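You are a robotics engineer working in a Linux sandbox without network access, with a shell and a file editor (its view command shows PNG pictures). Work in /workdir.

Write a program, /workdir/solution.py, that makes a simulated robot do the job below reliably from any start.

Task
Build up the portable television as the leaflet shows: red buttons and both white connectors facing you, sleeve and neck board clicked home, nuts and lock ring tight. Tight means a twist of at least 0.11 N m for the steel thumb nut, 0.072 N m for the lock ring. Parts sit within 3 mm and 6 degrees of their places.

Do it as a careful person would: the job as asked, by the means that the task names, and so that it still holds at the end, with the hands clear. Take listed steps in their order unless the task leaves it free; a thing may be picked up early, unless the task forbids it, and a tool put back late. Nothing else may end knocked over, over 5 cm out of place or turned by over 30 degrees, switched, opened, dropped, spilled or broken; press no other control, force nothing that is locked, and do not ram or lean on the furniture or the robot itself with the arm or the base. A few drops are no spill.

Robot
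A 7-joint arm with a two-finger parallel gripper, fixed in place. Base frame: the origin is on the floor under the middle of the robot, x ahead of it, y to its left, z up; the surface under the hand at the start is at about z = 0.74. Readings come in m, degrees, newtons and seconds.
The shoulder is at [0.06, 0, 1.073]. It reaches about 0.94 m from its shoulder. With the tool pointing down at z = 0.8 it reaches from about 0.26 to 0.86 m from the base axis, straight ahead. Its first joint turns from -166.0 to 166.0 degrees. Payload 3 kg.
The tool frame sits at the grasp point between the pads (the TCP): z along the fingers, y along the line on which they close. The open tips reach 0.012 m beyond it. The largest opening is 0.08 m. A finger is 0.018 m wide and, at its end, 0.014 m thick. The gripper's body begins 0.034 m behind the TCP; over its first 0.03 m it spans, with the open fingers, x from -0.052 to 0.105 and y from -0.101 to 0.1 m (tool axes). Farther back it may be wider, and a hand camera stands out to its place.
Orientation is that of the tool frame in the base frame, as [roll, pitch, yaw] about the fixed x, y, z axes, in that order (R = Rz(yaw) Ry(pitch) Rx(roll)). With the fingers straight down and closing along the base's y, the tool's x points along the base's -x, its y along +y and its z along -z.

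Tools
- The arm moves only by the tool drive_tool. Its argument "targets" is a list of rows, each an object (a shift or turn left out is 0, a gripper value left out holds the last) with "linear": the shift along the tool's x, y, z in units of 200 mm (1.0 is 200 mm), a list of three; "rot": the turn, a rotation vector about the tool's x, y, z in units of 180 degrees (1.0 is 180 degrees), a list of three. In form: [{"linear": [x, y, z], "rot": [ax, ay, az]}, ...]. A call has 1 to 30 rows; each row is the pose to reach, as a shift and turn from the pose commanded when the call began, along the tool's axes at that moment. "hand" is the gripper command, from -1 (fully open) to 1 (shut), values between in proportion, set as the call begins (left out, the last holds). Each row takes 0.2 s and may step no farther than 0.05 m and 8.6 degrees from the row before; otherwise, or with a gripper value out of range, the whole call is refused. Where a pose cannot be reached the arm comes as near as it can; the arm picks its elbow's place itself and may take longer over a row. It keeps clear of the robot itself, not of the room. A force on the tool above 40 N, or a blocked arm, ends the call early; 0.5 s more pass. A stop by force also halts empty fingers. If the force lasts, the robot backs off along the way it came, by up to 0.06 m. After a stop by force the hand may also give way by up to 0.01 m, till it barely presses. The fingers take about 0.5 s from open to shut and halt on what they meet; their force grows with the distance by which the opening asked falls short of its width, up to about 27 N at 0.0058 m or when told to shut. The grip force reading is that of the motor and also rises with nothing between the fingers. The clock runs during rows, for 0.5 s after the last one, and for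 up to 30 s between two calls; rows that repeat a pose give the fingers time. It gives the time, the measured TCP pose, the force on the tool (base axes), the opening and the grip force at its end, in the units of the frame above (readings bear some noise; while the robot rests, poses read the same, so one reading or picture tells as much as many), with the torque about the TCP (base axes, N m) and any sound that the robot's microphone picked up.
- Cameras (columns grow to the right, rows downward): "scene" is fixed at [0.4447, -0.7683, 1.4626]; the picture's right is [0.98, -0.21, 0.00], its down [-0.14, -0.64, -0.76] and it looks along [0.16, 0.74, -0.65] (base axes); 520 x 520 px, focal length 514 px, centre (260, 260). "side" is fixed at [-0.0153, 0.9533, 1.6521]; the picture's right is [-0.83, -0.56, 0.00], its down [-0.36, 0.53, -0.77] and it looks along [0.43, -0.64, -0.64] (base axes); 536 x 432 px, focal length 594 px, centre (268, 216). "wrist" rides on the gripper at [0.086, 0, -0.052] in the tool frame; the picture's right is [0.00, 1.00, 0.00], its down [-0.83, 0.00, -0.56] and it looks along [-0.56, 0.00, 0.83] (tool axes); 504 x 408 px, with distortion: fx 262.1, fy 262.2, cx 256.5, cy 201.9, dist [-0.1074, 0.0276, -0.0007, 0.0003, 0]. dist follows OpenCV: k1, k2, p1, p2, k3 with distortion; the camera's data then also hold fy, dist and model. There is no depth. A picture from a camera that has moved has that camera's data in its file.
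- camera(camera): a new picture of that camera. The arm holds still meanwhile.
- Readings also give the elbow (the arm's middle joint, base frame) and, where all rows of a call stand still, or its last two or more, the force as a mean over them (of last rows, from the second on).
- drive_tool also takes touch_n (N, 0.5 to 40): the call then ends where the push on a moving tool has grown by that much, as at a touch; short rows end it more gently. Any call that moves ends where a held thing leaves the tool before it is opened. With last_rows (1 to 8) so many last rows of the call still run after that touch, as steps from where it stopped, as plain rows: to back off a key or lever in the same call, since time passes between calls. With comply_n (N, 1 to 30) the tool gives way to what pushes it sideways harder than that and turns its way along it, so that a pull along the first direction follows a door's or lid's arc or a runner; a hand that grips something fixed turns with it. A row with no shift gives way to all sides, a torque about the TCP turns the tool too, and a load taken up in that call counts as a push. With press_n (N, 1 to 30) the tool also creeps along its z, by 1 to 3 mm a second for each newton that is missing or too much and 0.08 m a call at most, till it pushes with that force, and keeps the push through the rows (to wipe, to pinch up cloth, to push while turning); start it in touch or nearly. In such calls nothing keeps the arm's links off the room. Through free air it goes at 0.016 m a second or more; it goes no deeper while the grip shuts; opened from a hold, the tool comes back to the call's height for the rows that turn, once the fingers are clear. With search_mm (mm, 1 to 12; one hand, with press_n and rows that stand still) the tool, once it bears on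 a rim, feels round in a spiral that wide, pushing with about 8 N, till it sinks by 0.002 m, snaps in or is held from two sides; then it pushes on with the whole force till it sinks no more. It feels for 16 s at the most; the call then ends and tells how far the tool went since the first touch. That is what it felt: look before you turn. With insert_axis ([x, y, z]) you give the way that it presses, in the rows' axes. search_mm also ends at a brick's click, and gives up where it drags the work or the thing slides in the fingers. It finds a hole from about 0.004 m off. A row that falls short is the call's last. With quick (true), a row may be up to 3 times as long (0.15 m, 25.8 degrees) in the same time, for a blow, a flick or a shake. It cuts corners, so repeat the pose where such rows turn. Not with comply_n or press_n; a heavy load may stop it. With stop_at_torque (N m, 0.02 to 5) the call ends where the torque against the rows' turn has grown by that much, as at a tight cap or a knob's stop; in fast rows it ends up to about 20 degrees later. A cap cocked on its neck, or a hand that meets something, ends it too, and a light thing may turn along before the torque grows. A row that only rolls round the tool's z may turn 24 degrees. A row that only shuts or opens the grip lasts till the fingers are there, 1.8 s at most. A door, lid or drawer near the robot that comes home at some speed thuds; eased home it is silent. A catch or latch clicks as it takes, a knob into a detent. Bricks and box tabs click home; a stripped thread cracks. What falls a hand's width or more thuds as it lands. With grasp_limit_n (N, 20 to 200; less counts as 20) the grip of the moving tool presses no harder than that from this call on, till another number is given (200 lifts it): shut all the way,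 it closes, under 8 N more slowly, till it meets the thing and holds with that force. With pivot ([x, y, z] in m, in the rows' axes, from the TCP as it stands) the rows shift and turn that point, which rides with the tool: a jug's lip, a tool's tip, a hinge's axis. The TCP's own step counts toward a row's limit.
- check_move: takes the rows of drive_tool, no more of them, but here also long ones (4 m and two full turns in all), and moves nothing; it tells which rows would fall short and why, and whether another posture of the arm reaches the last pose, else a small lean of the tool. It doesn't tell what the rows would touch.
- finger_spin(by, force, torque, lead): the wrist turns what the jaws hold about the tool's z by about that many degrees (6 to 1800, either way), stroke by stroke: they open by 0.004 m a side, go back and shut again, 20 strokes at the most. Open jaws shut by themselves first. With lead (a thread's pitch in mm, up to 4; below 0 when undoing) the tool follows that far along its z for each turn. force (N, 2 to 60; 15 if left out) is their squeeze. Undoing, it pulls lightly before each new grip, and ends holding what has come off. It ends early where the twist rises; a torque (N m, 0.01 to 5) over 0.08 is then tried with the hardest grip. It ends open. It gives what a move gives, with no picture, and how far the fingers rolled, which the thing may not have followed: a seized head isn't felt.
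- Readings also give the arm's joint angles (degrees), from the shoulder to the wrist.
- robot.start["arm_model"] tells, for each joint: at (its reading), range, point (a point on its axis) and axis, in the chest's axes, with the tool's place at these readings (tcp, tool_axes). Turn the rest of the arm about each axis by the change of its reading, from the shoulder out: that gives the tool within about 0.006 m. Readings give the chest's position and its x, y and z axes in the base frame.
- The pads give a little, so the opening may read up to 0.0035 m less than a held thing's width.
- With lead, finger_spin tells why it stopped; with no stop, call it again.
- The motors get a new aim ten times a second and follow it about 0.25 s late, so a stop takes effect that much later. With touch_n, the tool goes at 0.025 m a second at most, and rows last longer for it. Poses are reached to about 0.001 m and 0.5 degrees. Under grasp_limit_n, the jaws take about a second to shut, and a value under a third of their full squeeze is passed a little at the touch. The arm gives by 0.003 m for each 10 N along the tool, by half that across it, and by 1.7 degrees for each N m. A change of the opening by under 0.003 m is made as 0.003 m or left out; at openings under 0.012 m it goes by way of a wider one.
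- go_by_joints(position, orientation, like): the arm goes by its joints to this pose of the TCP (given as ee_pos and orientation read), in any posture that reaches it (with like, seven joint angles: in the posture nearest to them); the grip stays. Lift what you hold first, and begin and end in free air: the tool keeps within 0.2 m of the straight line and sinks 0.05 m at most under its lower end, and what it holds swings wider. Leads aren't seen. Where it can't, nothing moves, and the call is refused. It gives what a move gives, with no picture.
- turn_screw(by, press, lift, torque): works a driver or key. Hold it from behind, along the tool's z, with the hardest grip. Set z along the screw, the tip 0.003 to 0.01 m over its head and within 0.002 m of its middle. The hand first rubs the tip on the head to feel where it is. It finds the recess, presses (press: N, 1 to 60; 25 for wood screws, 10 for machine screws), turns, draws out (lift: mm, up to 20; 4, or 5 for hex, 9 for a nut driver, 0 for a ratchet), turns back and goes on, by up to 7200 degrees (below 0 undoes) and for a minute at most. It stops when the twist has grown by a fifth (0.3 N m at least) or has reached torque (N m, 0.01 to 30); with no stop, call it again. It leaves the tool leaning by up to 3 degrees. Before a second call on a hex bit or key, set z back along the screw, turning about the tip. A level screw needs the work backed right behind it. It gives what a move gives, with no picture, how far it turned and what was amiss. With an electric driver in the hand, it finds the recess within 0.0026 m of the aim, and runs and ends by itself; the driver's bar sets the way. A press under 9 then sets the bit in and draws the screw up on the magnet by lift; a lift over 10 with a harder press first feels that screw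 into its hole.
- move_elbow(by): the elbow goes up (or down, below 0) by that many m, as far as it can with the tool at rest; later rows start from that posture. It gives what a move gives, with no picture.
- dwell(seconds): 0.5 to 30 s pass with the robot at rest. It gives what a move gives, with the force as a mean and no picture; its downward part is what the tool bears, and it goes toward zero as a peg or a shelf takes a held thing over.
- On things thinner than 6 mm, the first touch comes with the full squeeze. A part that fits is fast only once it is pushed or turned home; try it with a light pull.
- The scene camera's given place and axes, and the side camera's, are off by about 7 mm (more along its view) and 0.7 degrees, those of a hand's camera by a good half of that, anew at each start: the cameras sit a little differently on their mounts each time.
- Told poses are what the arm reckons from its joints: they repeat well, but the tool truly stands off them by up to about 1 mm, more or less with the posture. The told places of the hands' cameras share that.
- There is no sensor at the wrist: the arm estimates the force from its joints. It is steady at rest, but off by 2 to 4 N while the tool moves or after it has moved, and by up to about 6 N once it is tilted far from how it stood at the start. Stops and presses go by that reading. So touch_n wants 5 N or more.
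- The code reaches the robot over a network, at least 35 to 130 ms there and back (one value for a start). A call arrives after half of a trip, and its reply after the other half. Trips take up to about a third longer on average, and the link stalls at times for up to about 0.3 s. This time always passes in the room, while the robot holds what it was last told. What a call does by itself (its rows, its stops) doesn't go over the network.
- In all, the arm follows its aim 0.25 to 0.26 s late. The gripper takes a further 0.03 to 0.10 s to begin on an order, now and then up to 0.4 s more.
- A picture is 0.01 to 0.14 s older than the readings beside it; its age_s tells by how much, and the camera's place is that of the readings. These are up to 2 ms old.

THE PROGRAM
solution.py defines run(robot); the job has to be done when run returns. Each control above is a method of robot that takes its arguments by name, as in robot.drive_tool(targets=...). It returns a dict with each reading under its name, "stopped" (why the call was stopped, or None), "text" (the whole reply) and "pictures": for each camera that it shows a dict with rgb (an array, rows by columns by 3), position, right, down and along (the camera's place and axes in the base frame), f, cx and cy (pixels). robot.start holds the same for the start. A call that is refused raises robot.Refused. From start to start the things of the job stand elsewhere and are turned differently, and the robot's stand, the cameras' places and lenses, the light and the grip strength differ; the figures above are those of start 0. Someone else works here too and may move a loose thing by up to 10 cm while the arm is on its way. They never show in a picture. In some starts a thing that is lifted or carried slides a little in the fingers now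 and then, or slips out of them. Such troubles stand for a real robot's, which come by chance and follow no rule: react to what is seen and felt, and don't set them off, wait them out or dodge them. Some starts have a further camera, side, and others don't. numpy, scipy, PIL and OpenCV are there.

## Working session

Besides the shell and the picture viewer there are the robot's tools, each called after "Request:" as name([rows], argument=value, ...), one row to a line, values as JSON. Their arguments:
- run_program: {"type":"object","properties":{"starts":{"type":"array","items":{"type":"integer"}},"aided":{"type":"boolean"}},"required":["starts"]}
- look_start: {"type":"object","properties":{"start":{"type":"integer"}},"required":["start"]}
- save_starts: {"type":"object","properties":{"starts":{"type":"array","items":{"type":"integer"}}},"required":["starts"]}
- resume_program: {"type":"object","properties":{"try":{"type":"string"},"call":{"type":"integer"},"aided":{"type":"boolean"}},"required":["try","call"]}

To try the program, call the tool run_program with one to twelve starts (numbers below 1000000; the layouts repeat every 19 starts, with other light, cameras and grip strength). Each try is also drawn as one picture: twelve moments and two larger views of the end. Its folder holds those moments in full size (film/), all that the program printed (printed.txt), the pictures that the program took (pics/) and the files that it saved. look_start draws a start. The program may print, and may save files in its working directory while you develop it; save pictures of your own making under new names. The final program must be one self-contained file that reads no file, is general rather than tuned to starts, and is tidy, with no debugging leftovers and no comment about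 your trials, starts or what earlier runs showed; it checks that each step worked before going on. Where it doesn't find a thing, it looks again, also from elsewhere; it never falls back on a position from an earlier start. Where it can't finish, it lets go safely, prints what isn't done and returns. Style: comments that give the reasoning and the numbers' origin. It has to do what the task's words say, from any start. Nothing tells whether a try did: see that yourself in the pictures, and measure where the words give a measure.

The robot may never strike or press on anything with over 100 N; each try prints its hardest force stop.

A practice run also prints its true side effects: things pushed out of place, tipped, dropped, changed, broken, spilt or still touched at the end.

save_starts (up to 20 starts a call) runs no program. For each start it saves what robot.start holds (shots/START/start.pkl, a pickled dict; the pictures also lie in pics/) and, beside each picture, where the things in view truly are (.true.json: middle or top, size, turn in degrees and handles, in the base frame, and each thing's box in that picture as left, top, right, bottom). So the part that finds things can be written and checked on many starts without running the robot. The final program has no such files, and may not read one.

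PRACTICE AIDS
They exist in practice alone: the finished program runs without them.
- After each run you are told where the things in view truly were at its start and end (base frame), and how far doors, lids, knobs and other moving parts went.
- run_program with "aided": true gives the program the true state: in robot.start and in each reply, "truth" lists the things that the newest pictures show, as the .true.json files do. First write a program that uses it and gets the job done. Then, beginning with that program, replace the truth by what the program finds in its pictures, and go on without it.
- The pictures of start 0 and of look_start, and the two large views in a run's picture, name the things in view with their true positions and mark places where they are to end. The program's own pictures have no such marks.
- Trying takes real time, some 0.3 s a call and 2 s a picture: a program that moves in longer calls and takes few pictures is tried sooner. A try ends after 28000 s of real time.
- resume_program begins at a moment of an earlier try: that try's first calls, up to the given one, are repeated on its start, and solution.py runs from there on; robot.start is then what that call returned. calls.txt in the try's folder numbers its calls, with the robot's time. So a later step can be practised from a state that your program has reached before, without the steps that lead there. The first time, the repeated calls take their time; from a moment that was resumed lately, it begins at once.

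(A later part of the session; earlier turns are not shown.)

```bash
cd /workdir && cat src/5_job.py
```

```text
# ---------------------------------------------------------------- the job

# Camera places (x, y) and hand headings, 0.4 m over the table: a round about the middle of the arm's
# reach, so that what the tube hides in one picture shows in others.
ROUND = [(0.46, 0.28, 80), (0.42, 0.03, 90), (0.42, -0.27, 90), (0.42, -0.55, 70), (0.52, -0.36, 0),
         (0.72, -0.42, 90), (0.70, -0.10, -80), (0.70, 0.18, -80), (0.62, 0.45, -60), (0.52, 0.22, 0)]
BENCH, BENCH_HALF = pose((0.6, -0.03, TABLE)), (0.38, 0.58)     # what these pictures cover
SQUARE = range(-30, 31, 3)              # headings at which the big things may stand
MOUNT = (4, 4, 4, 0.5, 0.5, 0.5)        # by how much the hand camera's told place is off
BACK = pose((0, 0, -0.05))              # from a grip to the look before it
TIPS = 0.012                            # by which the fingertips reach beyond the TCP
# The share of its lines on edges from which a thing counts as seen: from afar, half hidden, and close by.
FAR, PARTLY, NEAR = 0.12, 0.22, 0.3

# Offsets (mm, along the tool's x and y) at which a part is tried again after it has caught on its guide.
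# The guides have 0.75 to 1 mm of play, and the pads centre a part along y but not along x.
FEELING = [(0, 0), (0.8, 0), (-0.8, 0), (0, 0.8), (0, -0.8), (1.6, 0), (-1.6, 0),
           (0.9, 0.9), (-0.9, -0.9), (0.9, -0.9), (-0.9, 0.9), (2.4, 0), (-2.4, 0)]

LOOP_END, LOOP_SIDE = 0.09, 0.073       # from the loop's middle to the rods of its short and long sides
# The TCP's y and z in the set's frame (mm), and the hand's lean, as it lays the loop: 7 mm or more off the neck.
LANYARD = [(-110, 430, 0), (-110, 256, 0), (0, 256, 10), (38, 256, 25), (44, 210, 36), (48, 165, 42),
           (65, 135, 43), (81, 100, 41), (87, 78, 38)]


def hand_yaw(T):
    return yaw_of(T @ tool_pose((0, 0, 0), 0))


def awkward(T):
    """The cost of a hand's heading. Near the end of the last joint's range the whole arm has to twist."""
    off = abs(wrap(hand_yaw(T) + LIMITS[6].mean() - np.degrees(np.arctan2(T[1, 3], T[0, 3]))))
    return 0.02 * off + 60 * (off > 150)


class Job:
    def __init__(self, robot):
        self.robot, self.arm, self.troubles = robot, Arm(robot), (Trouble, robot.Refused)
        self.set, self.pegs, self.parts = television(), peg_board(), loose_parts()
        named = {part.name: part for part in self.parts}
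        self.board, self.loop = named["button board"], named["degaussing loop"]
        self.leaflet, self.tray, self.wall = leaflet(), tray(), wall()
        self.things = self.arm.things
        self.things += [self.set, self.pegs, *self.parts, self.leaflet, self.tray, self.wall]
        self.eye = Eye(self.things)

    # ---- looking

    def look(self):
        self.arm.read(self.robot.dwell(seconds=0.5))        # the arm still settles after a fast move
        view = View(self.robot.camera(camera="wrist")["pictures"]["wrist"], self.arm.pose, self.arm.opening)
        if self.eye.mount is not None:
            self.eye.place(view)
        return view

    def look_round(self, turn):
        """Pictures of the whole bench. Until the set is found, anything may stand anywhere, as high as it."""
        unknown = [Thing("unknown", [Solid(0, 245, (400, 800, 0))], BENCH)] * (self.set.pose is None)
        self.things += unknown
        views = []
        try:
            for x, y, yaw in ROUND:
                self.arm.travel(tool_pose((x, y, TABLE + 0.4), yaw + turn, 10) @ pose((-0.086, 0, 0.052)))
                views.append(self.look())
        finally:
            for thing in unknown:
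                self.things.remove(thing)
        return views

    def look_round_neck(self):
        """Pictures from four sides of the neck. Errors of the camera's mount turn with the hand, the set
        does not, so both can be told apart; and the arm stands as it will when it puts parts there."""
        poses = [self.set.pose @ tool_pose((0, 0, 0.27 + 0.03 * bool(self.arm.load)), yaw) for yaw in (-90, 0, 90, 170)]
        self.arm.travel(*poses)
        views = []
        for T in poses:
            self.arm.roll(T)
            views.append(self.look())
        return views

    def put_set(self, at):
        self.set.pose = at
        for part in self.parts:
            if part.placed is not None:
                part.pose = at @ part.seat

    def fit_set(self, views, spans, mount=(0,) * 6):
        sure = self.eye.fit(self.set, views, (5, 5, 0, 0, 0, 1), spans, mount)
        self.put_set(self.set.pose)
        return sure

    def set_shift(self, view):
        """The set is loose. By how much one picture has it off its place; it is not moved on so little evidence."""
        last = self.set.pose
        sure, seen = self.fit_set([view], (6, 4, 3, 2)), self.set.pose
        self.put_set(last)
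        if sure < FAR:
            raise Trouble("the set is not where it was")
        return norm(apply(seen, self.set.skin) - apply(last, self.set.skin)).max()

    def survey(self, turn=0):
        """Find the set, what stands about it, and the parts that are still loose."""
        eye, last = self.eye, self.set.pose
        views = self.look_round(turn)
        mount = MOUNT if last is None else (0,) * 6
        if last is None:
            eye.settle(views)
        fits = []
        for guess in [next(eye.guesses(self.set, views, BENCH, BENCH_HALF, 0.006, SQUARE))] + [last] * (last is not None):
            self.put_set(guess)
            fits.append((self.fit_set(views, (10, 7, 5, 3, 2), mount), self.set.pose))
        sure, at = max(fits, key=lambda fit: fit[0])
        self.put_set(at if sure > FAR else last)
        if sure <= FAR:
            raise Trouble("the set is not to be seen")
        if last is None:
            self.find_fixtures(views)
        views += self.look_round_neck()
        self.fit_set(views, (4, 3, 2, 1.5), mount)
        self.find_parts([part for part in self.parts if part.placed is None and part is not self.arm.load], views)

    def find_fixtures(self, views):
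        """The peg board, and what the arm has to keep off: leaflet, tray, the table's edge and the wall."""
        eye = self.eye
        behind = moved(self.set.pose, (0.26, 0, 0)), (0.14, 0.5)
        for thing, area in ((self.pegs, (BENCH, BENCH_HALF)), (self.leaflet, behind), (self.tray, (BENCH, (0.38, 0.7)))):
            thing.pose = next(g for g in eye.guesses(thing, views, *area, 0.004, SQUARE) if eye.vacant(thing, g))
            eye.fit(thing, views, (5, 5, 0, 0, 0, 2), (5, 3, 2))
        across = eye.plan(views, BENCH, (125, 100), 0.004, None)[..., 0].mean(0)
        x = BENCH[0, 3] + np.arange(-125, 126) * 0.004
        self.arm.edge = x[np.argmax(across * (x < 0.35))]
        self.wall.pose = pose((x[np.argmax(across * (x > 0.97))], 0, TABLE))

    def find_parts(self, parts, views):
        """Large parts first, so that no small one takes a rim of theirs for its own.
        Rings are sought on their pegs, and like all else on the table if they are not there."""
        for part in parts:
            part.pose = None
        for part in sorted(parts, key=lambda p: max(s.radius for s in p.solids))[::-1]:
            if part is self.board:      # seen from above it is only a line; the look before the grip checks it
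                part.pose = self.pegs.pose @ RACK
                continue
            on_peg = part.period and part.name.endswith("ring")
            if on_peg and self.eye.find(part, views, raised(self.pegs.pose, PEG_LEVEL), 0.11, tries=6) > FAR:
                continue
            if self.eye.find(part, views, BENCH, BENCH_HALF, tries=4) < FAR:
                part.pose = None

    def see(self, part):
        """A close look at where the part was last seen. Gives how far it lies from there (mm)."""
        last, view, leeway = part.pose, self.look(), (3, 3, 0, 0, 0, 5 * bool(part.period))
        sure = self.eye.track(part, view, leeway, [(*4 * heading(a), 0, 0, 0) for a in range(0, 360, 60)])
        if part.body == "round":
            self.eye.aim(part, view)
        if part.period:
            turns = (-24, -12, 12, 24) + (90, 180, -90) * (part.body == "square")
            sure = self.eye.track(part, view, leeway, [(0, 0, 0, 0, 0, turn) for turn in turns])
        if sure < NEAR:
            raise Trouble("it is not where it was")
        return norm(apply(part.pose, part.skin) - apply(last, part.skin)).max() / MM

    # ---- taking

    def seats(self, part, grasp, gap=2):
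        """Tool poses at which the part is as low in its seat as the hand is to bring it, best first."""
        low = raised(self.set.pose @ part.seat, part.low - part.seat[2, 3])
        down = np.array([low @ pose(yaw=yaw) @ inv(grasp) for yaw in range(0, 360, part.period or 15)])
        best = 40 if part.period else 120       # a round part may have to be turned, clockwise
        for T in sorted(down[self.arm.hand_room(down, part.width + 8 * MM, self.parts) > gap * MM],
                        key=lambda T: abs(wrap(hand_yaw(T) - best))):
            if self.arm.posture(raised(T, part.entry + 0.012 - part.low), T) is not None:
                yield T

    def grips(self, part, at, shapes):
        """Of grips given as (heading, tilt, slide off the middle, cost), those that the hand can reach on
        the part if it lies at `at`, best first: the tool pose in the part's frame, and the opening.
        Leaning fingers reach lower with their corners, so their TCP keeps 17 mm over the table."""
        height = max(part.grip, TABLE + TIPS + MM - at[2, 3])
        grips = np.array([tool_pose(UP * max(height, 0.017 * bool(tilt)) + heading(yaw) * slide, yaw, tilt)
                          for yaw, tilt, slide, _ in shapes])
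        way = [at @ grips @ pose((0, 0, -back)) for back in (0, 0.025, 0.05)] + [pose(UP * 0.03) @ at @ grips]
        options = []
        for spare in (16, 8):
            opening = min(part.width + spare * MM, 0.078)
            room = np.min([self.arm.hand_room(T, opening, [part]) for T in way], axis=0) / MM
            options += [(cost + 2 * max(0, 12 - r) - spare / 2 + awkward(at @ G), G, opening)
                        for (yaw, _, _, cost), G, r in zip(shapes, grips, room) if r > 2 and (spare == 16 or yaw in part.turns)]
        for _, G, opening in sorted(options, key=lambda o: o[0]):
            if self.arm.posture(at @ G @ BACK, at @ G, raised(at @ G, 0.04)) is not None:
                yield G, opening

    def direct_grip(self, part, at):
        """An upright, square grip with which the part can go straight to its seat, or None."""
        mark = part.solids[-1].frame[:3, 3] * (part.body == "round")    # best on the camera's side, where it shows
        grips = self.grips(part, at, [(yaw, 0, 0, 15 * bool(part.period and yaw % 90) + 40 * (heading(yaw) @ mark > MM))
                                      for yaw in part.turns])
        return next((g for g in grips if next(self.seats(part, inv(g[0])), None) is not None), None)

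    def any_grip(self, part):
        """A grip that will do to fetch the part out of a far or tight place: leaning, askew or off its middle."""
        skews = {(yaw + skew) % 360: abs(skew) for skew in (15, -15, 0) for yaw in part.turns}
        shapes = [(yaw, tilt, slide, abs(tilt) + skew + 20 * bool(slide)) for yaw, skew in skews.items()
                  for tilt in (0, 10, -10, 20, -20, 25, 30, 35, 40, 45) for slide in (0, part.slack)]
        for grip in self.grips(part, part.pose, shapes):
            return grip
        raise Trouble("the hand cannot get at it")

    def pick(self, part):
        """Lift the part. True if the grip suits its seat. The grip is planned anew if the close look
        finds the part farther off than the open fingers allow for."""
        arm = self.arm
        for _ in range(3):
            direct = self.direct_grip(part, part.pose)
            G, opening = direct or self.any_grip(part)
            arm.fingers(opening)
            arm.travel(part.pose @ G @ BACK, part.pose @ G, raised(part.pose @ G, 0.04))
            if self.see(part) < 5:
                break
        self.grip(part, G)
        arm.line(raised(arm.aim, 0.01), step=0.005)
        arm.line(raised(arm.aim, 0.03))
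        return direct is not None

    def grip(self, part, G):
        """Go on to the tool pose G on the part and shut the fingers; they draw it to the middle between them."""
        arm, T = self.arm, part.pose @ G
        arm.line(T @ pose((0, 0, -0.025)))
        flat = T[2, 3] < TABLE + TIPS + 2 * MM
        if not arm.line(raised(T, 2 * MM * flat), touch_n=10):
            raise Trouble("the fingers met something")
        if flat:        # the told height is good to 1 mm only, and fingers that shut on the table jam
            arm.line(raised(T, -3 * MM), step=0.001, touch_n=6)
            arm.line(raised(arm.aim, MM))
        arm.fingers(0, grasp_limit_n=200)
        if not -3 * MM < arm.opening - part.width < 10 * MM:
            raise Trouble("the fingers did not get it")
        arm.load, arm.grasp = part, inv(arm.pose) @ part.pose
        arm.grasp[1, 3] = inv(G)[1, 3]

    def release(self, spare=8):
        self.arm.load = None
        self.arm.fingers(self.arm.opening + spare * MM)

    def put_down(self, part):
        """Stand the held part on a free place before the set, turned so that it can be gripped upright."""
        arm, grasp = self.arm, self.arm.grasp
        places = np.array([(x, y, TABLE + 0.01) for x in (0.4, 0.43, 0.46) for y in np.arange(-0.4, 0.41, 0.04)])
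        room = np.min([t.distance(places, 0.2) for t in self.things if t.pose is not None and t is not part], axis=0)
        for place in places[np.argsort(norm(places - (0.44, part.pose[1, 3], TABLE)) * 0.1 - np.minimum(room, 0.11))[:8]]:
            hands = [pose(place - UP * 0.01, yaw) @ inv(grasp) for yaw in range(0, 360, 15)]
            # So near the robot, fingers that point away from it would fold the wrist through its straight line.
            for T in sorted(hands, key=lambda T: 500 * T[0, 2] + abs(wrap(hand_yaw(T) - 40))):
                at = T @ grasp
                if (arm.hand_room(np.array([T, T @ BACK]), part.width + 0.016).min() > 3 * MM
                        and arm.posture(raised(T, 0.04), T, T @ BACK) is not None and self.direct_grip(part, at)):
                    arm.travel(raised(T, 0.04), T, T @ BACK)
                    arm.line(raised(T, 0.015))      # it may hang lower in the fingers than thought
                    arm.line(raised(T, -1 * MM), step=0.002, touch_n=6)
                    self.release(12)
                    part.pose = at
                    arm.line(arm.aim @ BACK)
                    return
        raise Trouble("there is no free place to put it down")

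    def take(self, part):
        """Get the part into the hand in a grip that suits its seat, if need be by way of a nearer place."""
        for _ in range(3):
            if self.arm.load is part or self.pick(part):
                return
            self.put_down(part)
< truncated lines 271-282 >
...art.entry + 0.012 - part.low), T)
        view, turns = self.look(), bool(part.period) and part.body != "round"      # the fingers hide a lug or connector
        self.set_shift(view)
        slides = [(0, 0, z, 0, 0, 0) for z in (-2, 2, 5, 8)] + [(0, 0, 0, 0, 0, a) for a in (-20, -10, 10, 20) if turns]
        seen = self.eye.track(part, view, (1, 0.3, 1, 0, 0, 3 * turns), slides, arm.pose) > PARTLY
        if seen:
            arm.grasp = inv(view.hand.pose) @ part.pose
        if part is not self.board and (not seen or norm((arm.grasp - gripped)[:3, 3]) > 3 * MM):
            raise Trouble("it has slid in the fingers")
        return T @ gripped @ inv(arm.grasp)

    def lower(self, part, T):
        """Feel the part down its guide to the tool pose T. One that has caught on the guide's end
        stops 8 mm or more too high; it is lifted off and tried a little to one side."""
        arm = self.arm
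        above = part.entry - part.low
        for x, y in FEELING:
            tried = T @ pose((x * MM, y * MM, 0))
            arm.line(raised(tried, above + 3 * MM))
            arm.line(tried, step=0.002, touch_n=6)
            above = arm.pose[2, 3] - T[2, 3]
            if above < 5 * MM and (not part.thread or self.start_thread(part)):
                return
            above = max(above, 5 * MM)
            arm.line(raised(arm.aim, T[2, 3] + above + 3 * MM - arm.aim[2, 3]))
        arm.line(raised(T, part.entry + 0.012 - part.low))
        raise Trouble("it does not go down to its seat")

    def stroke(self, part):
        """The hand's headings in the set's frame from and to which it can turn the part, the present one within them."""
        arm = self.arm
        now = hand_yaw(inv(self.set.pose) @ arm.aim)
        yaws = now + np.arange(-130, 131, 2)
        hands = np.array([self.set.pose @ part.seat @ tool_pose(UP * part.thread.grip, yaw) for yaw in yaws])
        barred = arm.hand_room(hands, part.width + 8 * MM, self.parts) < 6 * MM
        barred |= np.abs(arm.q[0, 6] + now - yaws - LIMITS[6].mean()) > np.ptp(LIMITS[6]) / 2 - 20
        first = min([now + 110, *yaws[barred & (yaws > now)] - 2])
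        return first, now, max([first - 160, *yaws[barred & (yaws < now)] + 2])

    def start_thread(self, part):
        """Give the held part a first turn. True if it then stands a light pull: the arm gives by 0.4 mm
        a newton, so the hand stays behind if the part is fast, and 2.5 mm do not lift the set."""
        arm = self.arm
        _, now, last = self.stroke(part)
        start = arm.aim
        arm.roll(raised(start, -0.5 * MM - part.thread.pitch * (now - last) / 360) @ pose(yaw=now - last))
        down = arm.pose[2, 3]
        arm.line(raised(arm.aim, down + 2.5 * MM - arm.aim[2, 3]))
        fast = arm.pose[2, 3] - down < 1.2 * MM
        if fast:
            arm.line(raised(arm.aim, -2.5 * MM))
            part.thread.turn -= now - last
        else:
            arm.roll(raised(start, 4 * MM))
        return fast

    def click(self):
        """Push until the part snaps in. The arm gives by 0.5 mm a newton here, and the catches take 18 N."""
        arm = self.arm
        for _ in range(10):
            if "snap" in arm.text:
                return
            if arm.force[2] > 30:
                break
            arm.line(raised(arm.aim, -0.002))
        raise Trouble("it did not click")

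    def screw(self, part):
        """Turn the part home stroke by stroke, then on until it takes its torque. The long strokes of
        finger_spin would swing the hand into the tube, so it only does the last bit, where it feels the twist."""
        arm, thread = self.arm, part.thread
        first, _, last = self.stroke(part)

        def hand(yaw):
            return self.set.pose @ part.seat @ tool_pose(UP * (thread.grip + thread.pitch * thread.turn / 360), yaw)

        self.release(6)
        while thread.turn > 10:
            stroke = min(first - last, thread.turn)
            arm.roll(hand(last + stroke))
            arm.fingers(0, grasp_limit_n=20)
            if abs(arm.opening - part.width) > 3 * MM:
                raise Trouble("it is not on its thread")
            thread.turn -= stroke
            arm.roll(hand(last))
            self.release(6)
        for torque in [thread.torque] * 3 + [0.8 * thread.torque] * 9:      # a weak grip slips before the full torque
            arm.roll(hand(first))
            arm.read(self.robot.finger_spin(by=float(min(first - last - 20, 85)), force=30, torque=torque))
            arm.aim = arm.pose
            if "rose to the torque" in arm.text:
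                return
        raise Trouble("it does not get tight")

    def in_seat(self, part):
        """Whether the picture shows the part in its seat. If the set seems to have shifted, it is measured anew."""
        views = [self.look()]
        if self.set_shift(views[0]) > 2.5 * MM:
            self.fit_set(self.look_round_neck(), (10, 7, 5, 3, 2, 1.5))
        seat = part.pose
        sure = self.eye.fit(part, views, (1, 1, 2, 2, 2, 4 * bool(part.period)), (4, 3, 2, 1.5))
        off, part.pose = untwist(inv(seat) @ part.pose), seat
        return sure > PARTLY and norm(off[:3]) < 3 and norm(off[3:5]) < 5

    def square_up(self, part):
        """Nothing on the neck holds a part's heading, and it may turn in the fingers or as it drops. So pinch its
        connector, lug or tabs from both sides: that turns them square, and the opening shows that it has."""
        arm, (at, yaw, tilt, width) = self.arm, part.pinch
        T = self.set.pose @ tool_pose(np.array(at) * MM, yaw, tilt)
        arm.fingers((width + 32) * MM)
        arm.travel(T @ BACK, T)
        if not arm.line(T, step=0.005, touch_n=10):
            raise Trouble("the fingers met something")
        arm.fingers(0, grasp_limit_n=20)
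        off = arm.opening - width * MM
        self.release(12)
        arm.line(T @ BACK)
        if abs(off) > 2 * MM:
            raise Trouble("it does not turn square")

    def take_again(self, part):
        """Go back to a part that was let go on its guide. True if it needs the hand, which then holds it as before."""
        arm, T = self.arm, self.set.pose @ part.placed
        arm.fingers(part.width + 8 * MM)
        arm.travel(raised(T, 0.05), T)
        if not part.thread and self.in_seat(part):
            return False
        part.placed, part.pose = None, T @ arm.grasp
        self.grip(part, inv(arm.grasp))
        return True

    def mount(self, part):
        """Any part but the loop, from where it lies, or from where an earlier attempt left it on its guide."""
        arm = self.arm
        if part.placed is None:
            self.take(part)
            self.lower(part, self.bring(part))
            if part.snaps:
                self.click()
        if arm.load or self.take_again(part):
            part.placed = inv(self.set.pose) @ arm.aim
            if part.thread:
                self.screw(part)
            else:
                self.release()
            arm.line(raised(arm.aim, 0.05))
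            if not self.in_seat(part):
                raise Trouble("it is not in its seat")
        if part.pinch:
            self.square_up(part)

    # ---- the loop

    def drag_way(self, loop):
        """The grip on a short side of the loop, and the tool poses by which it is dragged until that
        side stands 0.04 m out over the table's edge: of the ways the arm can go, the clearest and straightest."""
        arm, ways = self.arm, []
        for side, y in itertools.product(PAIR, (0.41, 0.35, 0.47)):
            G = tool_pose((0, side * LOOP_END, loop.grip), 90 * side - 90)
            start = loop.pose @ G
            halfway = moved(start, (arm.edge + 0.16, y - 0.05, TABLE) - loop.pose[:3, 3])
            way = [raised(T, 0.01) for T in (start, halfway, tool_pose((arm.edge - 0.04, y, TABLE + loop.grip), 75))]
            path = np.array([start] + [T for A, B in zip(way, way[1:]) for T in between(A, B, 0.02, 8)])
            rod = apply(raised(np.eye(4), -0.01) @ path @ inv(G), loop.skin)
            gap = np.minimum(arm.room(rod, np.zeros(len(loop.skin)), [loop]), arm.hand_room(path, 0.025, [loop]))
            turn = abs(wrap(hand_yaw(start) - 75))
            ways.append((turn + 300 * abs(y - 0.41) + 2e4 * np.maximum(0, 0.012 - gap).sum(), G, way))
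        for _, G, way in sorted(ways, key=lambda way: way[0]):
            if arm.posture(raised(way[0], 0.08), raised(way[0], -0.01), *way) is not None:
                return G, way
        raise Trouble("the hand cannot get at it")

    def drag(self, loop):
        """Off the bare table the fingertips only just catch the 8 mm rod, and it rolls out of them as the loop
        droops. So drag it until it overhangs the table's edge, where it can be taken deep in the pads' groove."""
        arm = self.arm
        arm.fingers(0.025)
        for _ in range(3):
            G, way = self.drag_way(loop)
            arm.travel(raised(way[0], 0.08), loop.pose @ G, *way)
            if self.see(loop) < 8:
                break
        self.grip(loop, G)
        arm.line(raised(arm.aim, 0.01))
        arm.line(*way[1:], step=0.03)
        arm.line(raised(arm.aim, -0.009))
        self.release(17)
        loop.pose = way[-1] @ inv(raised(G, 0.01))
        arm.line(raised(arm.aim, 0.09))
        self.see(loop)

    def lay(self, loop):
        """Take the loop by its overhanging side, leaning by 40 degrees as the hand has to beside the neck,
        and lay it over the neck like a lanyard: far side first, the hand close by the neck."""
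        arm = self.arm
        side = min(PAIR, key=lambda side: side * loop.pose[0, 1])
        far = pose((0, -side * LOOP_END, 0.004), 90 * side)
        grips = [far @ pose(tilt=-rise) @ pose((2 * LOOP_END, 0, 0), 0, 40) @ tool_pose((0, 0, 0), -90) for rise in (0, 20, 40)]
        arc = [loop.pose @ G for G in grips]
        arm.travel(loop.pose @ tool_pose((0, side * LOOP_END, 0.04), 90 * side - 90), arc[0] @ pose((0, 0, -0.025)), *arc)
        self.grip(loop, grips[0])
        arm.line(*arc[1:], raised(arc[-1], 0.1))
        path = [self.set.pose @ twist([0, y, z, -lean, 0, 0]) @ tool_pose((0, 0, 0), 0) for y, z, lean in LANYARD]
        arm.travel(*path)
        arm.line(*path[1:3], step=0.03)
        loop.placed = inv(self.set.pose) @ path[-1]     # from here on it is round the neck
        arm.line(*path[3:], step=0.03)
        self.release(15)
        arm.line(arm.aim @ BACK)

    def at_rod(self, side, out, z):
        """The tool pose with the fingertips z mm high and `out` mm outside the loop's rod on one side of the tube."""
        reach = LOOP_END if side % 180 else LOOP_SIDE
        lean = {0: -20, 180: -10}.get(side, 0)      # on the long sides an upright hand would touch the tube
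        return self.set.pose @ tool_pose(heading(side) * (reach + out * MM) + UP * (z + 12) * MM, side + 180, lean)

    def press_rod(self, side):
        """Feel with shut fingers for the loop's rod on one side of the tube, and give its height over its
        seat. The rod may have come to rest on the tube's rim, 54 mm high; then it is wiped off outwards."""
        arm, hand = self.arm, functools.partial(self.at_rod, side)
        arm.travel(hand(0, 90), hand(6, 44))
        if arm.line(hand(0, 57), step=0.003, touch_n=5):
            arm.line(hand(6, 57))
        else:
            arm.line(moved(arm.aim, (hand(6, 0) - hand(0, 0))[:3, 3]), step=0.002)
        arm.line(hand(6, 42), step=0.002, touch_n=6)
        height = arm.pose[2, 3] - hand(6, 48)[2, 3]
        arm.line(hand(6, 90))
        return height

    def nudge_rod(self, side):
        """The loop has over 2 mm of play. Push it towards the middle with the fingers' edge, which
        meets a rod that is in its place at 13 mm: half a finger and half the rod."""
        arm, hand = self.arm, functools.partial(self.at_rod, side)
        arm.travel(hand(18, 90), hand(18, 39))
        if arm.line(hand(18, 55)) and arm.line(hand(18, 39), touch_n=6):
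            arm.line(hand(13.5, 39), step=0.002, touch_n=6)
        arm.line(hand(18, 42), hand(18, 90))

    def mount_loop(self, loop):
        """Black on the dark shell, a loop that hangs on the tube's rim looks like one that is down on
        the lugs. So it is checked by touch: on its short sides, and if one is high, on all."""
        if loop.placed is None:
            self.drag(loop)
            self.lay(loop)
        self.arm.fingers(0)
        self.fit_set(self.look_round_neck(), (10, 7, 5, 3, 2, 1.5))
        for sides in ((90, -90), (180, 0, 90, -90)):
            heights = np.array([self.press_rod(side) for side in sides])
            if np.abs(heights).max() < 3 * MM:
                self.nudge_rod(-90)
                return self.nudge_rod(90)
        if heights.max() < -3 * MM:
            loop.placed = None
        raise Trouble("it is not down on the lugs")

    # ---- the whole

    def let_go(self):
        """Empty the hand without dropping anything, and draw it back."""
        arm = self.arm
        if arm.load and arm.load.placed is not None:
            arm.load = None
        if arm.load and arm.load is not self.loop:
            with contextlib.suppress(*self.troubles):
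                return self.put_down(arm.load)
        with contextlib.suppress(*self.troubles):
            if arm.load:
                arm.line(raised(arm.aim, TABLE + 0.014 - arm.aim[2, 3]), touch_n=6)
        with contextlib.suppress(*self.troubles):
            self.release()
            arm.line(arm.aim @ BACK)

    def build(self):
        """Mount the parts in the leaflet's order. After any trouble, empty the hand and look at everything
        anew, from other sides than before. Gives up after a few troubles with the same part."""
        known = False
        for part in self.parts:
            for attempt in range(5):
                try:
                    if not known:
                        self.survey((0, 25, -25)[attempt % 3])
                        known = True
                    if part.pose is None:
                        raise Trouble("it is not to be seen")
                    if not part.fitted:
                        (self.mount_loop if part is self.loop else self.mount)(part)
                    part.fitted = True
                    break
                except self.troubles as trouble:
                    print(f"{part.name}: {trouble}")
                    if self.arm.load is not self.board:     # that would fall flat, and could not be taken up again
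                        self.let_go()
                    known = False
            else:
                return self.let_go()


def run(robot):
    job = Job(robot)
    job.build()
    with contextlib.suppress(*job.troubles):
        job.arm.line(raised(job.arm.aim, 0.08))
    left = [part.name for part in job.parts if not part.fitted]
    print("Not done: " + ", ".join(left) if left else "The television is built up.")
```

```bash
cd /workdir && sed -n 266,290p src/5_job.py; cat src/0_head.py; cat src/4_parts.py
```

```text
        """Get the part into the hand in a grip that suits its seat, if need be by way of a nearer place."""
        for _ in range(3):
            if self.arm.load is part or self.pick(part):
                return
            self.put_down(part)
        raise Trouble("it cannot be gripped upright")

    # ---- putting

    def bring(self, part):
        """Carry the part over its seat and see how it sits in the fingers, in which it may have sunk or turned.
        Gives the tool pose at the seat. One that has sunk by 3 mm hangs by too little to be pushed."""
        arm, gripped = self.arm, self.arm.grasp
        T = next(self.seats(part, gripped, gap=0), None)
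        if T is None:
            raise Trouble("it cannot reach its seat in this grip")
        arm.travel(raised(T, part.entry + 0.012 - part.low), T)
        view, turns = self.look(), bool(part.period) and part.body != "round"      # the fingers hide a lug or connector
        self.set_shift(view)
        slides = [(0, 0, z, 0, 0, 0) for z in (-2, 2, 5, 8)] + [(0, 0, 0, 0, 0, a) for a in (-20, -10, 10, 20) if turns]
        seen = self.eye.track(part, view, (1, 0.3, 1, 0, 0, 3 * turns), slides, arm.pose) > PARTLY
        if seen:
            arm.grasp = inv(view.hand.pose) @ part.pose
        if part is not self.board and (not seen or norm((arm.grasp - gripped)[:3, 3]) > 3 * MM):
            raise Trouble("it has slid in the fingers")
"""Builds up the portable television in the leaflet's order: button board, speaker, two thumb nuts,
degaussing loop, yoke, clamp, sleeve, two brown, two blue and two white rings, lock ring, neck board.

The guides have under 1 mm of play and the fixed cameras are off by 7 mm, so all seeing is done with
the hand camera. Each thing is described by a few simple solids, whose lines are laid over the edges in
the pictures; the set serves as the target that calibrates the camera on its mount. The same solids keep
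hand and arm off everything.

A part is looked at closely, gripped, looked at again in the fingers, felt down its guide, clicked or
screwed home, and then checked in its seat. After any trouble the hand is emptied, the bench is surveyed
anew and the step is tried again.

Lengths are in m and angles in degrees, except where mm are named. Poses are 4 x 4 matrices.
"""
# ---------------------------------------------------------------- the things of the job
# Sizes are in mm, as measured in close pictures. The set's frame has its origin under the neck, x away
# from the side with the buttons and y away from the speaker. Each part is given as it sits in the set.

STUDS = [(-50, -145.2), (50, -145.2)]
STUD_TIP, POST_TOP, PLUG_TOP = 20.4, 24.7, 232.1
RACK = pose((0.09, 0.04, 0.008))        # the button board's foot, on the peg board
PEG_LEVEL = 0.02                        # at which the rings lie on their pegs


def television():
    bezel = dict(size=(100, 147.3, 10.5), at=(-7.4, -37.5))
    solids = [Solid(0, 5, lines="", **bezel), Solid(4, 21, hole=(97, 144.3, 7.5), lines="f", **bezel),
              Solid(5, 54, (66, 84, 21), lines=""), Solid(54, 110, (65, 82, 21), top=29, lines=""),
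              Solid(110, 150, 26, top=11, lines=""), Solid(150.3, 222.6, 11, lines="bs"), Solid(222.6, PLUG_TOP, 8)]
    for i, k in itertools.product(PAIR, PAIR):      # the tube's brass lugs on their pillars
        solids += [Solid(38.6, 40.1, (15.6, 8.2, 0), at=(68 * i, 85.1 * k), yaw=45 * i * k, lines="t"),
                   Solid(5, 38.6, 5.8, at=(76 * i, 93 * k), lines="s")]
    solids += [Solid(105, 121.5, (6.9, 4.9, 0), at=32 * heading(a), yaw=a, lines="f") for a in (0, 120, 240)]
    for at in STUDS:
        solids += [Solid(5, 11.9, 7.9, at=at), Solid(11.9, STUD_TIP, 2.1, at=at, lines="fs")]
    solids += [Solid(5, POST_TOP, (4.6, 3.9, 0), at=(-92.1, 30.2 * k), lines="ts") for k in PAIR]
    return Thing("television", solids)


def peg_board():
    solids = [Solid(0, 8, (110, 100, 0), lines="t")]
    for at in itertools.product((-70, 10), (-70, 0, 70)):
        solids += [Solid(8, 20, 18, at=at, lines=""), Solid(20, 25, 13, at=at, lines="t")]
    return Thing("peg board", solids + [Solid(8, 28, (4.3, 4.5, 0), at=(90, 40 + 30 * k), lines="") for k in PAIR])


def leaflet():
    """The card with its prop, from the middle of its foot. It slopes by 60 degrees, and is found by
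    the lines that part its pictures: three rows, and short pieces of the columns."""
    marks = [(s, 0, (0.5, 211, 0)) for s in (7, 101, 190)] + [(55, y, (10, 0.5, 0)) for y in (-211, -41, 121.5, 211)]
    marks += [(145, y * k, (10, 0.5, 0)) for y in (41, 121.5, 211) for k in PAIR]
    lines = [Solid(s * 0.866, s * 0.866 + 0.1, size, at=(s / 2 - 1, y), lines="t") for s, y, size in marks]
    return Thing("leaflet", [Solid(0, 285, (165, 216, 0), top=(1, 216, 0), at=(165, 0), lines="")] + lines)


def tray():
    return Thing("tray", [Solid(0, 29.5, (74, 59, 6), hole=(72, 57, 4), lines="t")])


def wall():
    return Thing("wall", [Solid(0, 900, (100, 900, 0), at=(100, 0), lines="")])


class Thread:
    """`pitch` in mm. `turn`: the degrees still to go until just short of tight, from the thread's length.
    `grip`: the TCP's height over the foot while turning (mm), at which the fingertips keep off what lies under it.
    `torque`: the twist to end with, well over what the task asks, since the arm only estimates it."""

    def __init__(self, pitch, turn, grip, torque):
        self.pitch, self.turn, self.grip, self.torque = pitch * MM, turn, grip * MM, torque


class Part(Thing):
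    """A loose part; lengths in mm.
    seat:  where its foot ends in the set.
    low:   how far down the hand brings its foot; from there it drops, or is pushed or screwed home.
           On the neck the hand's body would meet the plug if it went lower.
    grip:  the TCP's height over its foot, and the opening read there.
    entry: the height at which it meets its guide.
    turns: the hand's headings at which it can be gripped; slack: how far off its middle.
    body:  "round" or "square" if only its last solid, a connector or lug, tells its heading.
    pinch: where the fingers take its connector, lug or tabs once it is seated: the TCP's place in the set, the
           hand's heading and lean (8 mm or more off the neck), and the width between the fingers."""

    def __init__(self, name, solids, seat, low, grip, entry=PLUG_TOP, turns=range(0, 360, 15), slack=4,
                 period=360, body=None, tint=None, thread=None, snaps=False, pinch=None):
        super().__init__(name, solids, period=period, tint=tint)
        self.seat, self.entry, self.low = pose(np.array(seat) * MM), entry * MM, low * MM
        self.grip, self.width = np.array(grip) * MM
        self.turns, self.slack = [turn % 360 for turn in turns], slack * MM
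        self.body, self.thread, self.snaps, self.pinch = body, thread, snaps, pinch
        self.placed = None      # once it is on its guide for good: the tool's pose then, in the set's frame
        self.fitted = False


def loose_parts():
    """In the leaflet's order."""
    switches = [s for y in (-17, 0, 17) for s in (Solid(19.5, 26, (1.6, 3.9, 0), at=(-2.4, y), lines="ts"),
                                                  Solid(21, 24.5, (2, 1.7, 0), at=(-6, y), lines=""))]
    holes = [Solid(2, 2.01, 3.1, at=(x, 0), lines="t") for x, _ in STUDS]
    tabs = [Solid(0, 2.8, (5, 4, 0), at=(25 * k, 0), lines="t") for k in PAIR]
    tints = {"brown": (0.46, 0.24), "blue": (0.26, 0.42), "white": (0.34, 0.325)}
    return [
        Part("button board", [Solid(0, 40, (0.6, 30.1, 0))] + switches,
             (-92.1, 0, 4), 14, (40, 59.5), POST_TOP, turns=(0, 180)),
        Part("speaker", [Solid(0, 2, (59, 25, 0), lines="t"), Solid(2, 15, (32, 22, 22), top=13, lines=""),
                         Solid(15, 27.7, 16.1, lines="ts")] + holes,
             (0, STUDS[0][1], 11.9), 11.9, (27, 33.3), STUD_TIP, period=180, tint=((8, 27.7), (0.4, 0.24))),
        *(Part("thumb nut", [Solid(0, 16.2, 9, hole=2.5, lines="t")],
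               (*at, 13.7), 18, (17, 17), STUD_TIP, period=0, tint=((6, 16), (0.33, 0.33)),
               thread=Thread(0.8, 2120, 21.5, 0.16)) for at in STUDS),
        Part("degaussing loop", [Solid(2, 5, (77, 94.2, 35.6), hole=(68.2, 85.3, 26.8), lines="t")],
             (0, 0, 40), 40, (13.5, 7), period=180),
        Part("yoke", [Solid(0, 6, 36, lines="f"), Solid(6, 32.5, 34, top=21, lines=""), Solid(32.5, 40.5, 24.1),
                      Solid(40.5, 52.3, 15.4, hole=11.6, lines="ts"),
                      Solid(25, 34.3, (5.4, 12.9, 0), at=(-29.8, 0), lines="ts")],
             (0, 0, 121.6), 143.5, (58, 30.4), turns=range(0, 360, 45), body="round", pinch=((-35, 0, 159), 180, 10, 25.8)),
        Part("clamp", [Solid(0, 10.2, 18.1, hole=15.8, lines="t"), Solid(1, 9, (4.1, 3.9, 0), at=(0, -22.1), lines="t")],
             (0, 0, 162), 184, (17.5, 34.8), turns=(45, 90, 135, 225, 270, 315), body="round",
             pinch=((0, -33.3, 172), 90, -30, 7.5)),
        Part("sleeve", [Solid(0, 3.5, 18.8, lines="bs"), Solid(3.5, 29.5, 13.5, hole=11.6, lines="ts")],
             (0, 0, 174), 174, (30, 27.5), period=0, tint=((16, 3.5), (0.32, 0.34)), snaps=True),
        *(Part(colour + " ring", [Solid(0, 3, 21.1, hole=14.8, lines="t")] + tabs, (0, 0, 177.5 + 3 * k),
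               max(192.5, 180.5 + 3 * k), (9.5, 41), turns=(0, 180), period=180, tint=((18, 3), tints[colour]),
               pinch=((-32.5, 0, 189.5), 0, -3, 8) if k == 5 else None)     # one pinch takes the tabs of all six
          for k, colour in enumerate(colour for colour in tints for _ in PAIR)),
        Part("lock ring", [Solid(0, 10.7, 20.2, hole=14.9)],
             (0, 0, 195.4), 198, (15.5, 39.1), period=0, tint=((17.5, 10.7), (0.48, 0.255)),
             thread=Thread(1.5, 960, 15.5, 0.15)),
        Part("neck board", [Solid(0, 12.4, 12, lines=""), Solid(12.4, 14, (25.9, 25.9, 0), lines="t"),
                            Solid(14, 22.8, (3.5, 11, 0), at=(-20.6, 0))],
             (0, 0, 222), 222, (15, 50.8), turns=(0, 90, 180, 270), slack=15, body="square",
             tint=((12, 14), (0.21, 0.315)), snaps=True)]
```

```bash
cd /workdir && cat src/3_vision.py
```

```text
# ---------------------------------------------------------------- seeing

def hand_shape(opening):
    """What the hand hides in its own pictures: the fingers, 1 mm larger all round, and the body."""
    half = opening / MM / 2
    return [Solid(-60, -33, (22, 100, 0))] + [
        Solid(z0, z1, (10.5, thick, 0), at=(0, side * (half + out)))
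        for side in (-1, 1) for z0, z1, thick, out in ((-10, 13, 8.5, 7), (-21, -10, 11, 12), (-34, -21, 11, 18))]


class View:
    """A picture of the hand camera, with the gradients that edge finding needs."""

    def __init__(self, picture, tool, opening):
        self.rgb = cv2.GaussianBlur(np.asarray(picture["rgb"], np.float32), (0, 0), 0.6)
        u, _, v = np.linalg.svd(np.array([picture[k] for k in ("right", "down", "along")]).T)
        self.told = pose(picture["position"])
        self.told[:3, :3] = u @ v
        self.focal = np.array([picture["f"], picture.get("fy", picture["f"])])
        self.centre = np.array([picture["cx"], picture["cy"]])
        self.distortion = picture.get("dist", [0] * 5)
        self.hand = Thing("hand", hand_shape(opening), tool)
        self.gx, self.gy = gradients(self.rgb)
        self.grain = 2 * np.median(norm(self.gx))       # gradients well above this are edges
        self.bearings = bearings(self.gx, self.gy, self.grain)

    def pixels(self, p):
        """Where points of the camera's frame lie in the picture; far outside if they are off its field."""
        k1, k2, p1, p2, k3 = self.distortion
        x, y = np.moveaxis(np.clip(p[..., :2] / np.maximum(p[..., 2:], 0.01), -1.6, 1.6), -1, 0)
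        r2 = x * x + y * y
        g = 1 + r2 * (k1 + r2 * (k2 + r2 * k3)) + 2 * (p1 * y + p2 * x)
        return np.stack([x * g + p2 * r2, y * g + p1 * r2], -1) * self.focal + self.centre

    def shows(self, pixels):
        return ((pixels > 3) & (pixels < np.array(self.rgb.shape[1::-1]) - 4)).all(-1)


def gradients(rgb):
    return [cv2.Scharr(rgb, -1, dx, 1 - dx, scale=1 / 32) for dx in (1, 0)]


def bearings(gx, gy, grain):
    """For each pixel the doubled direction across its edge, of length 1 at clear edges and 0 in flat
    places. It does not depend on contrast or its sign, which mirrors and the light keep changing."""
    xx, yy, xy = (cv2.GaussianBlur(cv2.transform(a * b, np.ones((1, 3))), (0, 0), 1) for a, b in ((gx, gx), (gy, gy), (gx, gy)))
    return np.stack([xx - yy, 2 * xy], -1) / (xx + yy + np.float32(grain) ** 2)[..., None]


def doubled(n):
    return np.stack([n[..., 0] ** 2 - n[..., 1] ** 2, 2 * n[..., 0] * n[..., 1]], -1)


def sample(image, pixels, how=cv2.INTER_LINEAR):
    return cv2.remap(image, pixels.astype(np.float32), None, how)


class Eye:
    """Finds things by laying their lines over the edges in the hand camera's pictures."""

    def __init__(self, things):
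        self.things = things
        self.mount = None       # the camera's true pose in the tool frame
        self.told_mount = None
        self.shift = None       # by which all told camera places differ from the told tool poses

    def settle(self, views):
        """Learn how told camera places and tool poses belong together. From then on a picture's tool pose
        is taken from its camera place, since that is read at the moment of the picture."""
        tools, told = np.array([v.hand.pose for v in views]), np.array([v.told for v in views])
        level = np.broadcast_to(np.eye(3)[:, :2], (len(views), 3, 2))
        x = np.linalg.lstsq(np.concatenate([tools[:, :3, :3], level], 2).reshape(-1, 5),
                            (told - tools)[:, :3, 3].ravel(), rcond=None)[0]
        self.told_mount, self.shift = pose(x[:3]), np.r_[x[3:], 0]
        self.told_mount[:3, :3] = Rotation.from_matrix((inv(tools) @ told)[:, :3, :3]).mean().as_matrix()
        self.mount = self.told_mount
        for view in views:
            self.place(view)

    def place(self, view):
        view.hand.pose = moved(view.told, -self.shift) @ inv(self.told_mount)

    def camera(self, view):
        return view.hand.pose @ self.mount

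    def seen(self, view, points, *also, skip=None):
        """Which base-frame points are in the picture, and hidden by no known thing."""
        camera = self.camera(view)
        clear = view.shows(view.pixels(apply(inv(camera), points)))
        for thing in {view.hand, *also, *self.things} - {skip}:
            if thing.pose is not None and clear.any():
                clear[clear] = ~thing.hides(points[clear], camera[:3, 3])
        return clear

    def lines(self, thing, view):
        """The thing's visible line points (in its own frame), their pixels, the unit normals in the
        picture, and the pixels per mm there."""
        camera = self.camera(view)
        edges = thing.edges(camera[:3, 3])
        points, ways = edges[self.seen(view, apply(thing.pose, edges[:, 0]), thing)].swapaxes(0, 1)
        T = inv(camera) @ thing.pose
        pixels = view.pixels(apply(T, points))
        along = view.pixels(apply(T, points + ways * 0.1 * MM)) - pixels
        normals = along[:, ::-1] * [1, -1] / norm(along)[:, None]
        return points, pixels, normals, view.focal[0] * MM / apply(T, points)[:, 2]

    def match(self, thing, view, span):
        """For each visible line point the edge within `span` pixels across it: the points, their
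        pixels and normals, the offsets of the edges, and how far each is to be trusted."""
        points, pixels, normals, _ = self.lines(thing, view)
        if not len(points):
            return points, pixels, normals, points[:, 0], points[:, 0]
        steps = np.arange(-span - 0.5, span + 0.6, 0.5)
        across = pixels[:, None] + steps[:, None] * normals[:, None]
        gx, gy = (sample(g, across, cv2.INTER_CUBIC) for g in (view.gx, view.gy))
        g = norm(gx * normals[:, None, :1] + gy * normals[:, None, 1:])
        clear = dot(sample(view.bearings, across), doubled(normals)[:, None])[:, 1:-1, 0].clip(0) ** 2
        left, mid, right = g[:, :-2], g[:, 1:-1], g[:, 2:]
        clear *= (mid > left) & (mid >= right)
        best = np.arange(len(g)), np.argmax(clear * np.sqrt(mid) * np.exp(-2 * (steps[1:-1] / span) ** 2), 1)
        peak = (right - left)[best] / np.maximum((2 * mid - left - right)[best], 1e-6) / 4
        return points, pixels, normals, steps[1:-1][best[1]] + peak.clip(-0.3, 0.3), clear[best]

    def fit(self, thing, views, leeway, spans, mount=(0,) * 6, about=None, start=(0,) * 6):
        """Move the thing, and the camera on its mount, until lines and edges agree (Gauss-Newton with
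        Cauchy weights). `leeway` and `mount` say how far each may be off along and about its own axes
        (mm, degrees), or those of `about`. Gives the share of its lines that lie on edges."""
        leeway = np.r_[leeway, mount].astype(float)
        free = np.flatnonzero(leeway)
        about = thing.pose if about is None else about
        last, x, hits = (inv(about) @ thing.pose, self.mount), np.r_[start, np.zeros(6)], np.zeros(0)

        def placed(x):
            return about @ twist(x[:6]) @ last[0], last[1] @ twist(x[6:])

        thing.pose, _ = placed(x)
        for span in spans:
            rows = []
            for view in views:
                points, pixels, normals, offsets, trust = self.match(thing, view, span)
                slopes = [dot(view.pixels(apply(inv(view.hand.pose @ m) @ p, points)) - pixels, normals) * 100
                          for p, m in (placed(x + 0.01 * unit) for unit in np.eye(12)[free])]
                rows.append(np.column_stack([offsets, trust, *slopes]))
            rows = np.concatenate(rows)
            offsets, trust, J, step = rows[:, 0], rows[:, 1], rows[:, 2:], np.zeros(len(free))
            for _ in range(8):
                weights = trust / (1 + ((offsets - J @ step) / (0.3 * span)) ** 2)
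                step = np.linalg.solve(J.T * weights @ J + np.diag(leeway[free] ** -2),
                                       J.T * weights @ offsets - x[free] / leeway[free] ** 2)
            x[free] += step
            thing.pose, self.mount = placed(x)
            hits = trust * np.exp(-(offsets - J @ step) ** 2)
        return hits.sum() / (len(hits) + 5)

    def track(self, thing, view, leeway, starts, about=None):
        """Fit the thing from where it was and from poses that are off that by `starts` (mm, degrees), since
        a fit from a few mm away may settle on the wrong rim. Keeps the best, with a small bonus for
        where it was, and gives how sure it is."""
        last, fits = thing.pose, []
        for start in [(0,) * 6, *starts]:
            thing.pose = last
            sure = self.fit(thing, [view], leeway, (5, 3, 2, 1.5), about=about, start=start)
            fits.append((sure + 0.03 * (not fits), thing.pose))
        sure, thing.pose = max(fits, key=lambda fit: fit[0])
        return sure

    def aim(self, thing, view):
        """Turn a thing that is round but for its last solid, its mark. That has too few lines to be sought by
        them; but its top has the hue of the thing's own top, and what lies on both sides of it has not."""
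        body, mark = Thing("body", thing.solids[:-1], thing.pose), thing.solids[-1]
        rim, turns = mark.rims["t"][0][:, 0] + UP * 0.3 * MM, np.arange(0, 360, 2)
        top = np.concatenate([rim.mean(0) + (rim - rim.mean(0)) * share for share in (0.45, 0.85)])
        points = apply(np.array([thing.pose @ pose(yaw=turn) for turn in turns]), top)

        def hue(points):
            rgb = np.log(sample(view.rgb, view.pixels(apply(inv(self.camera(view)), points))) + 8)
            return rgb - rgb.mean(-1, keepdims=True)

        own = np.median(hue(apply(thing.pose, body.solids[-1].rims["t"][0][None, :, 0] * (0.93, 0.93, 1)))[0], 0)
        clear = self.seen(view, points.reshape(-1, 3), body, skip=thing).reshape(points.shape[:2])
        alike = (clear / (1 + (norm(hue(points) - own) / 0.1) ** 2)).mean(1)
        width = int(np.degrees(2 * mark.low[1] / norm(mark.frame[:2, 3])) / 2)
        beside = np.maximum(np.roll(alike, width), np.roll(alike, -width))
        thing.pose = thing.pose @ pose(yaw=turns[np.argmax(alike - beside)])

    def plan(self, views, frame, half, cell, skip):
        """The pictures' edges as they would lie in the xy plane of `frame`, in a grid of cells. Edges
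        that truly lie in that plane add up over the pictures; the others smear out."""
        x, y = np.meshgrid(*(np.arange(-n, n + 1) * cell for n in half))
        grid = apply(frame, np.stack([x, y, 0 * x], -1)).astype(np.float32)
        coarse = cv2.resize(grid, None, fx=0.2, fy=0.2)
        total, weight = np.zeros(x.shape + (2,), np.float32), np.full(x.shape, 0.2, np.float32)
        for view in views:
            back = inv(self.camera(view)).astype(np.float32)
            sharp = np.minimum(view.focal[0] * cell / norm(apply(back, coarse)), 1)
            clear = self.seen(view, coarse.reshape(-1, 3), skip=skip).reshape(sharp.shape)
            if clear.any():
                share = cv2.resize(np.float32(clear * sharp ** 2), x.shape[::-1])
                flat = sample(view.rgb, view.pixels(apply(back, grid)))
                total += share[..., None] * bearings(*gradients(flat), view.grain)
                weight += share
        return total / weight[..., None]

    def guesses(self, thing, views, frame, half, cell, turns):
        """Poses within `half` (m) of `frame` at which the thing's top rims lie on edges, best first."""
        rims = [(s.z1, rim) for s in thing.solids if s.lines for rim in s.rims["t"]]
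        half, margin = (np.ones(2) * half / cell).astype(int), int(thing.reach / cell) + 1
        scores = np.zeros((len(turns), 2 * half[1] + 1, 2 * half[0] + 1), np.float32)
        for z in {z for z, _ in rims}:
            edges = self.plan(views, frame @ pose(UP * z), half + margin, cell, thing)
            marks = np.concatenate([rim for height, rim in rims if height == z])
            for score, turn in zip(scores, turns):
                points, ways = apply(pose(yaw=turn), marks).swapaxes(0, 1)
                pattern = np.zeros((2 * margin + 1, 2 * margin + 1, 2), np.float32)
                np.add.at(pattern, tuple(np.rint(points[:, 1::-1] / cell + margin).astype(int).T), -doubled(ways))
                score += cv2.matchTemplate(edges, pattern, cv2.TM_CCORR)
        best = scores.max(0)
        rows, columns = np.nonzero(best == cv2.dilate(best, np.ones((margin, margin))))
        order = np.argsort(-best[rows, columns])
        for r, c in zip(rows[order], columns[order]):
            yield frame @ pose(((c - half[0]) * cell, (r - half[1]) * cell, 0), turns[scores[:, r, c].argmax()])

    def vacant(self, thing, at):
        """Whether the thing could lie at this pose without running into another, or a small one inside another.
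        It is lifted a little for that, since its foot would only graze the underside of a board."""
        return all(other.distance(apply(raised(at, 3 * MM), thing.skin), 0.01).min() > -1.5 * MM
                   and (thing.reach > 0.05 or other.reach > 0.05 or norm((at - other.pose)[:3, 3]) > 0.02)
                   for other in self.things if other is not thing and other.pose is not None)

    def find(self, thing, views, frame, half, turns=None, tries=5):
        """Put the thing where it is best seen within `half` (m) of `frame`. Gives how sure that is."""
        turns = turns or range(0, thing.period or 1, 10 if thing.reach < 0.05 else 5)
        guesses = self.guesses(thing, views, frame, half, max(1.5 * MM, thing.reach / 25), turns)
        best, thing.pose = (0, None), None
        for guess in itertools.islice((g for g in guesses if self.vacant(thing, g)), tries):
            thing.pose = guess
            sure = self.fit(thing, views, (3, 3, 0, 0, 0, 10 * bool(thing.period)), (4, 3, 2))
            best = max(best, (sure * self.likeness(thing, views), thing.pose), key=lambda b: b[0])
        sure, thing.pose = best
        return sure

    def likeness(self, thing, views):
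        """From 0 to 1, how well the shares of red and blue on the thing's top suit it. Light and camera
        make a colour paler or deeper, and their cast shifts the shares by up to about 0.05."""
        if not thing.tint:
            return 1
        (radius, z), found = thing.tint[0], [np.zeros((0, 3))]
        points = apply(thing.pose, np.array([radius * heading(a) + UP * (z + 0.3) for a in range(0, 360, 20)]) * MM)
        for view in views:
            pixels = view.pixels(apply(inv(self.camera(view)), points))
            found.append(sample(view.rgb, pixels[None])[0][self.seen(view, points, thing)])
        rgb = np.concatenate(found)
        if not len(rgb):
            return 0
        shade = np.median(rgb / (rgb.sum(1, keepdims=True) + 1), 0)[::2] - 1 / 3
        paler_or_deeper = np.linspace(0.4, 1.5, 12)[:, None] * (np.array(thing.tint[1]) - 1 / 3)
        return 1 / (1 + (norm(shade - paler_or_deeper).min() / 0.055) ** 4)
```

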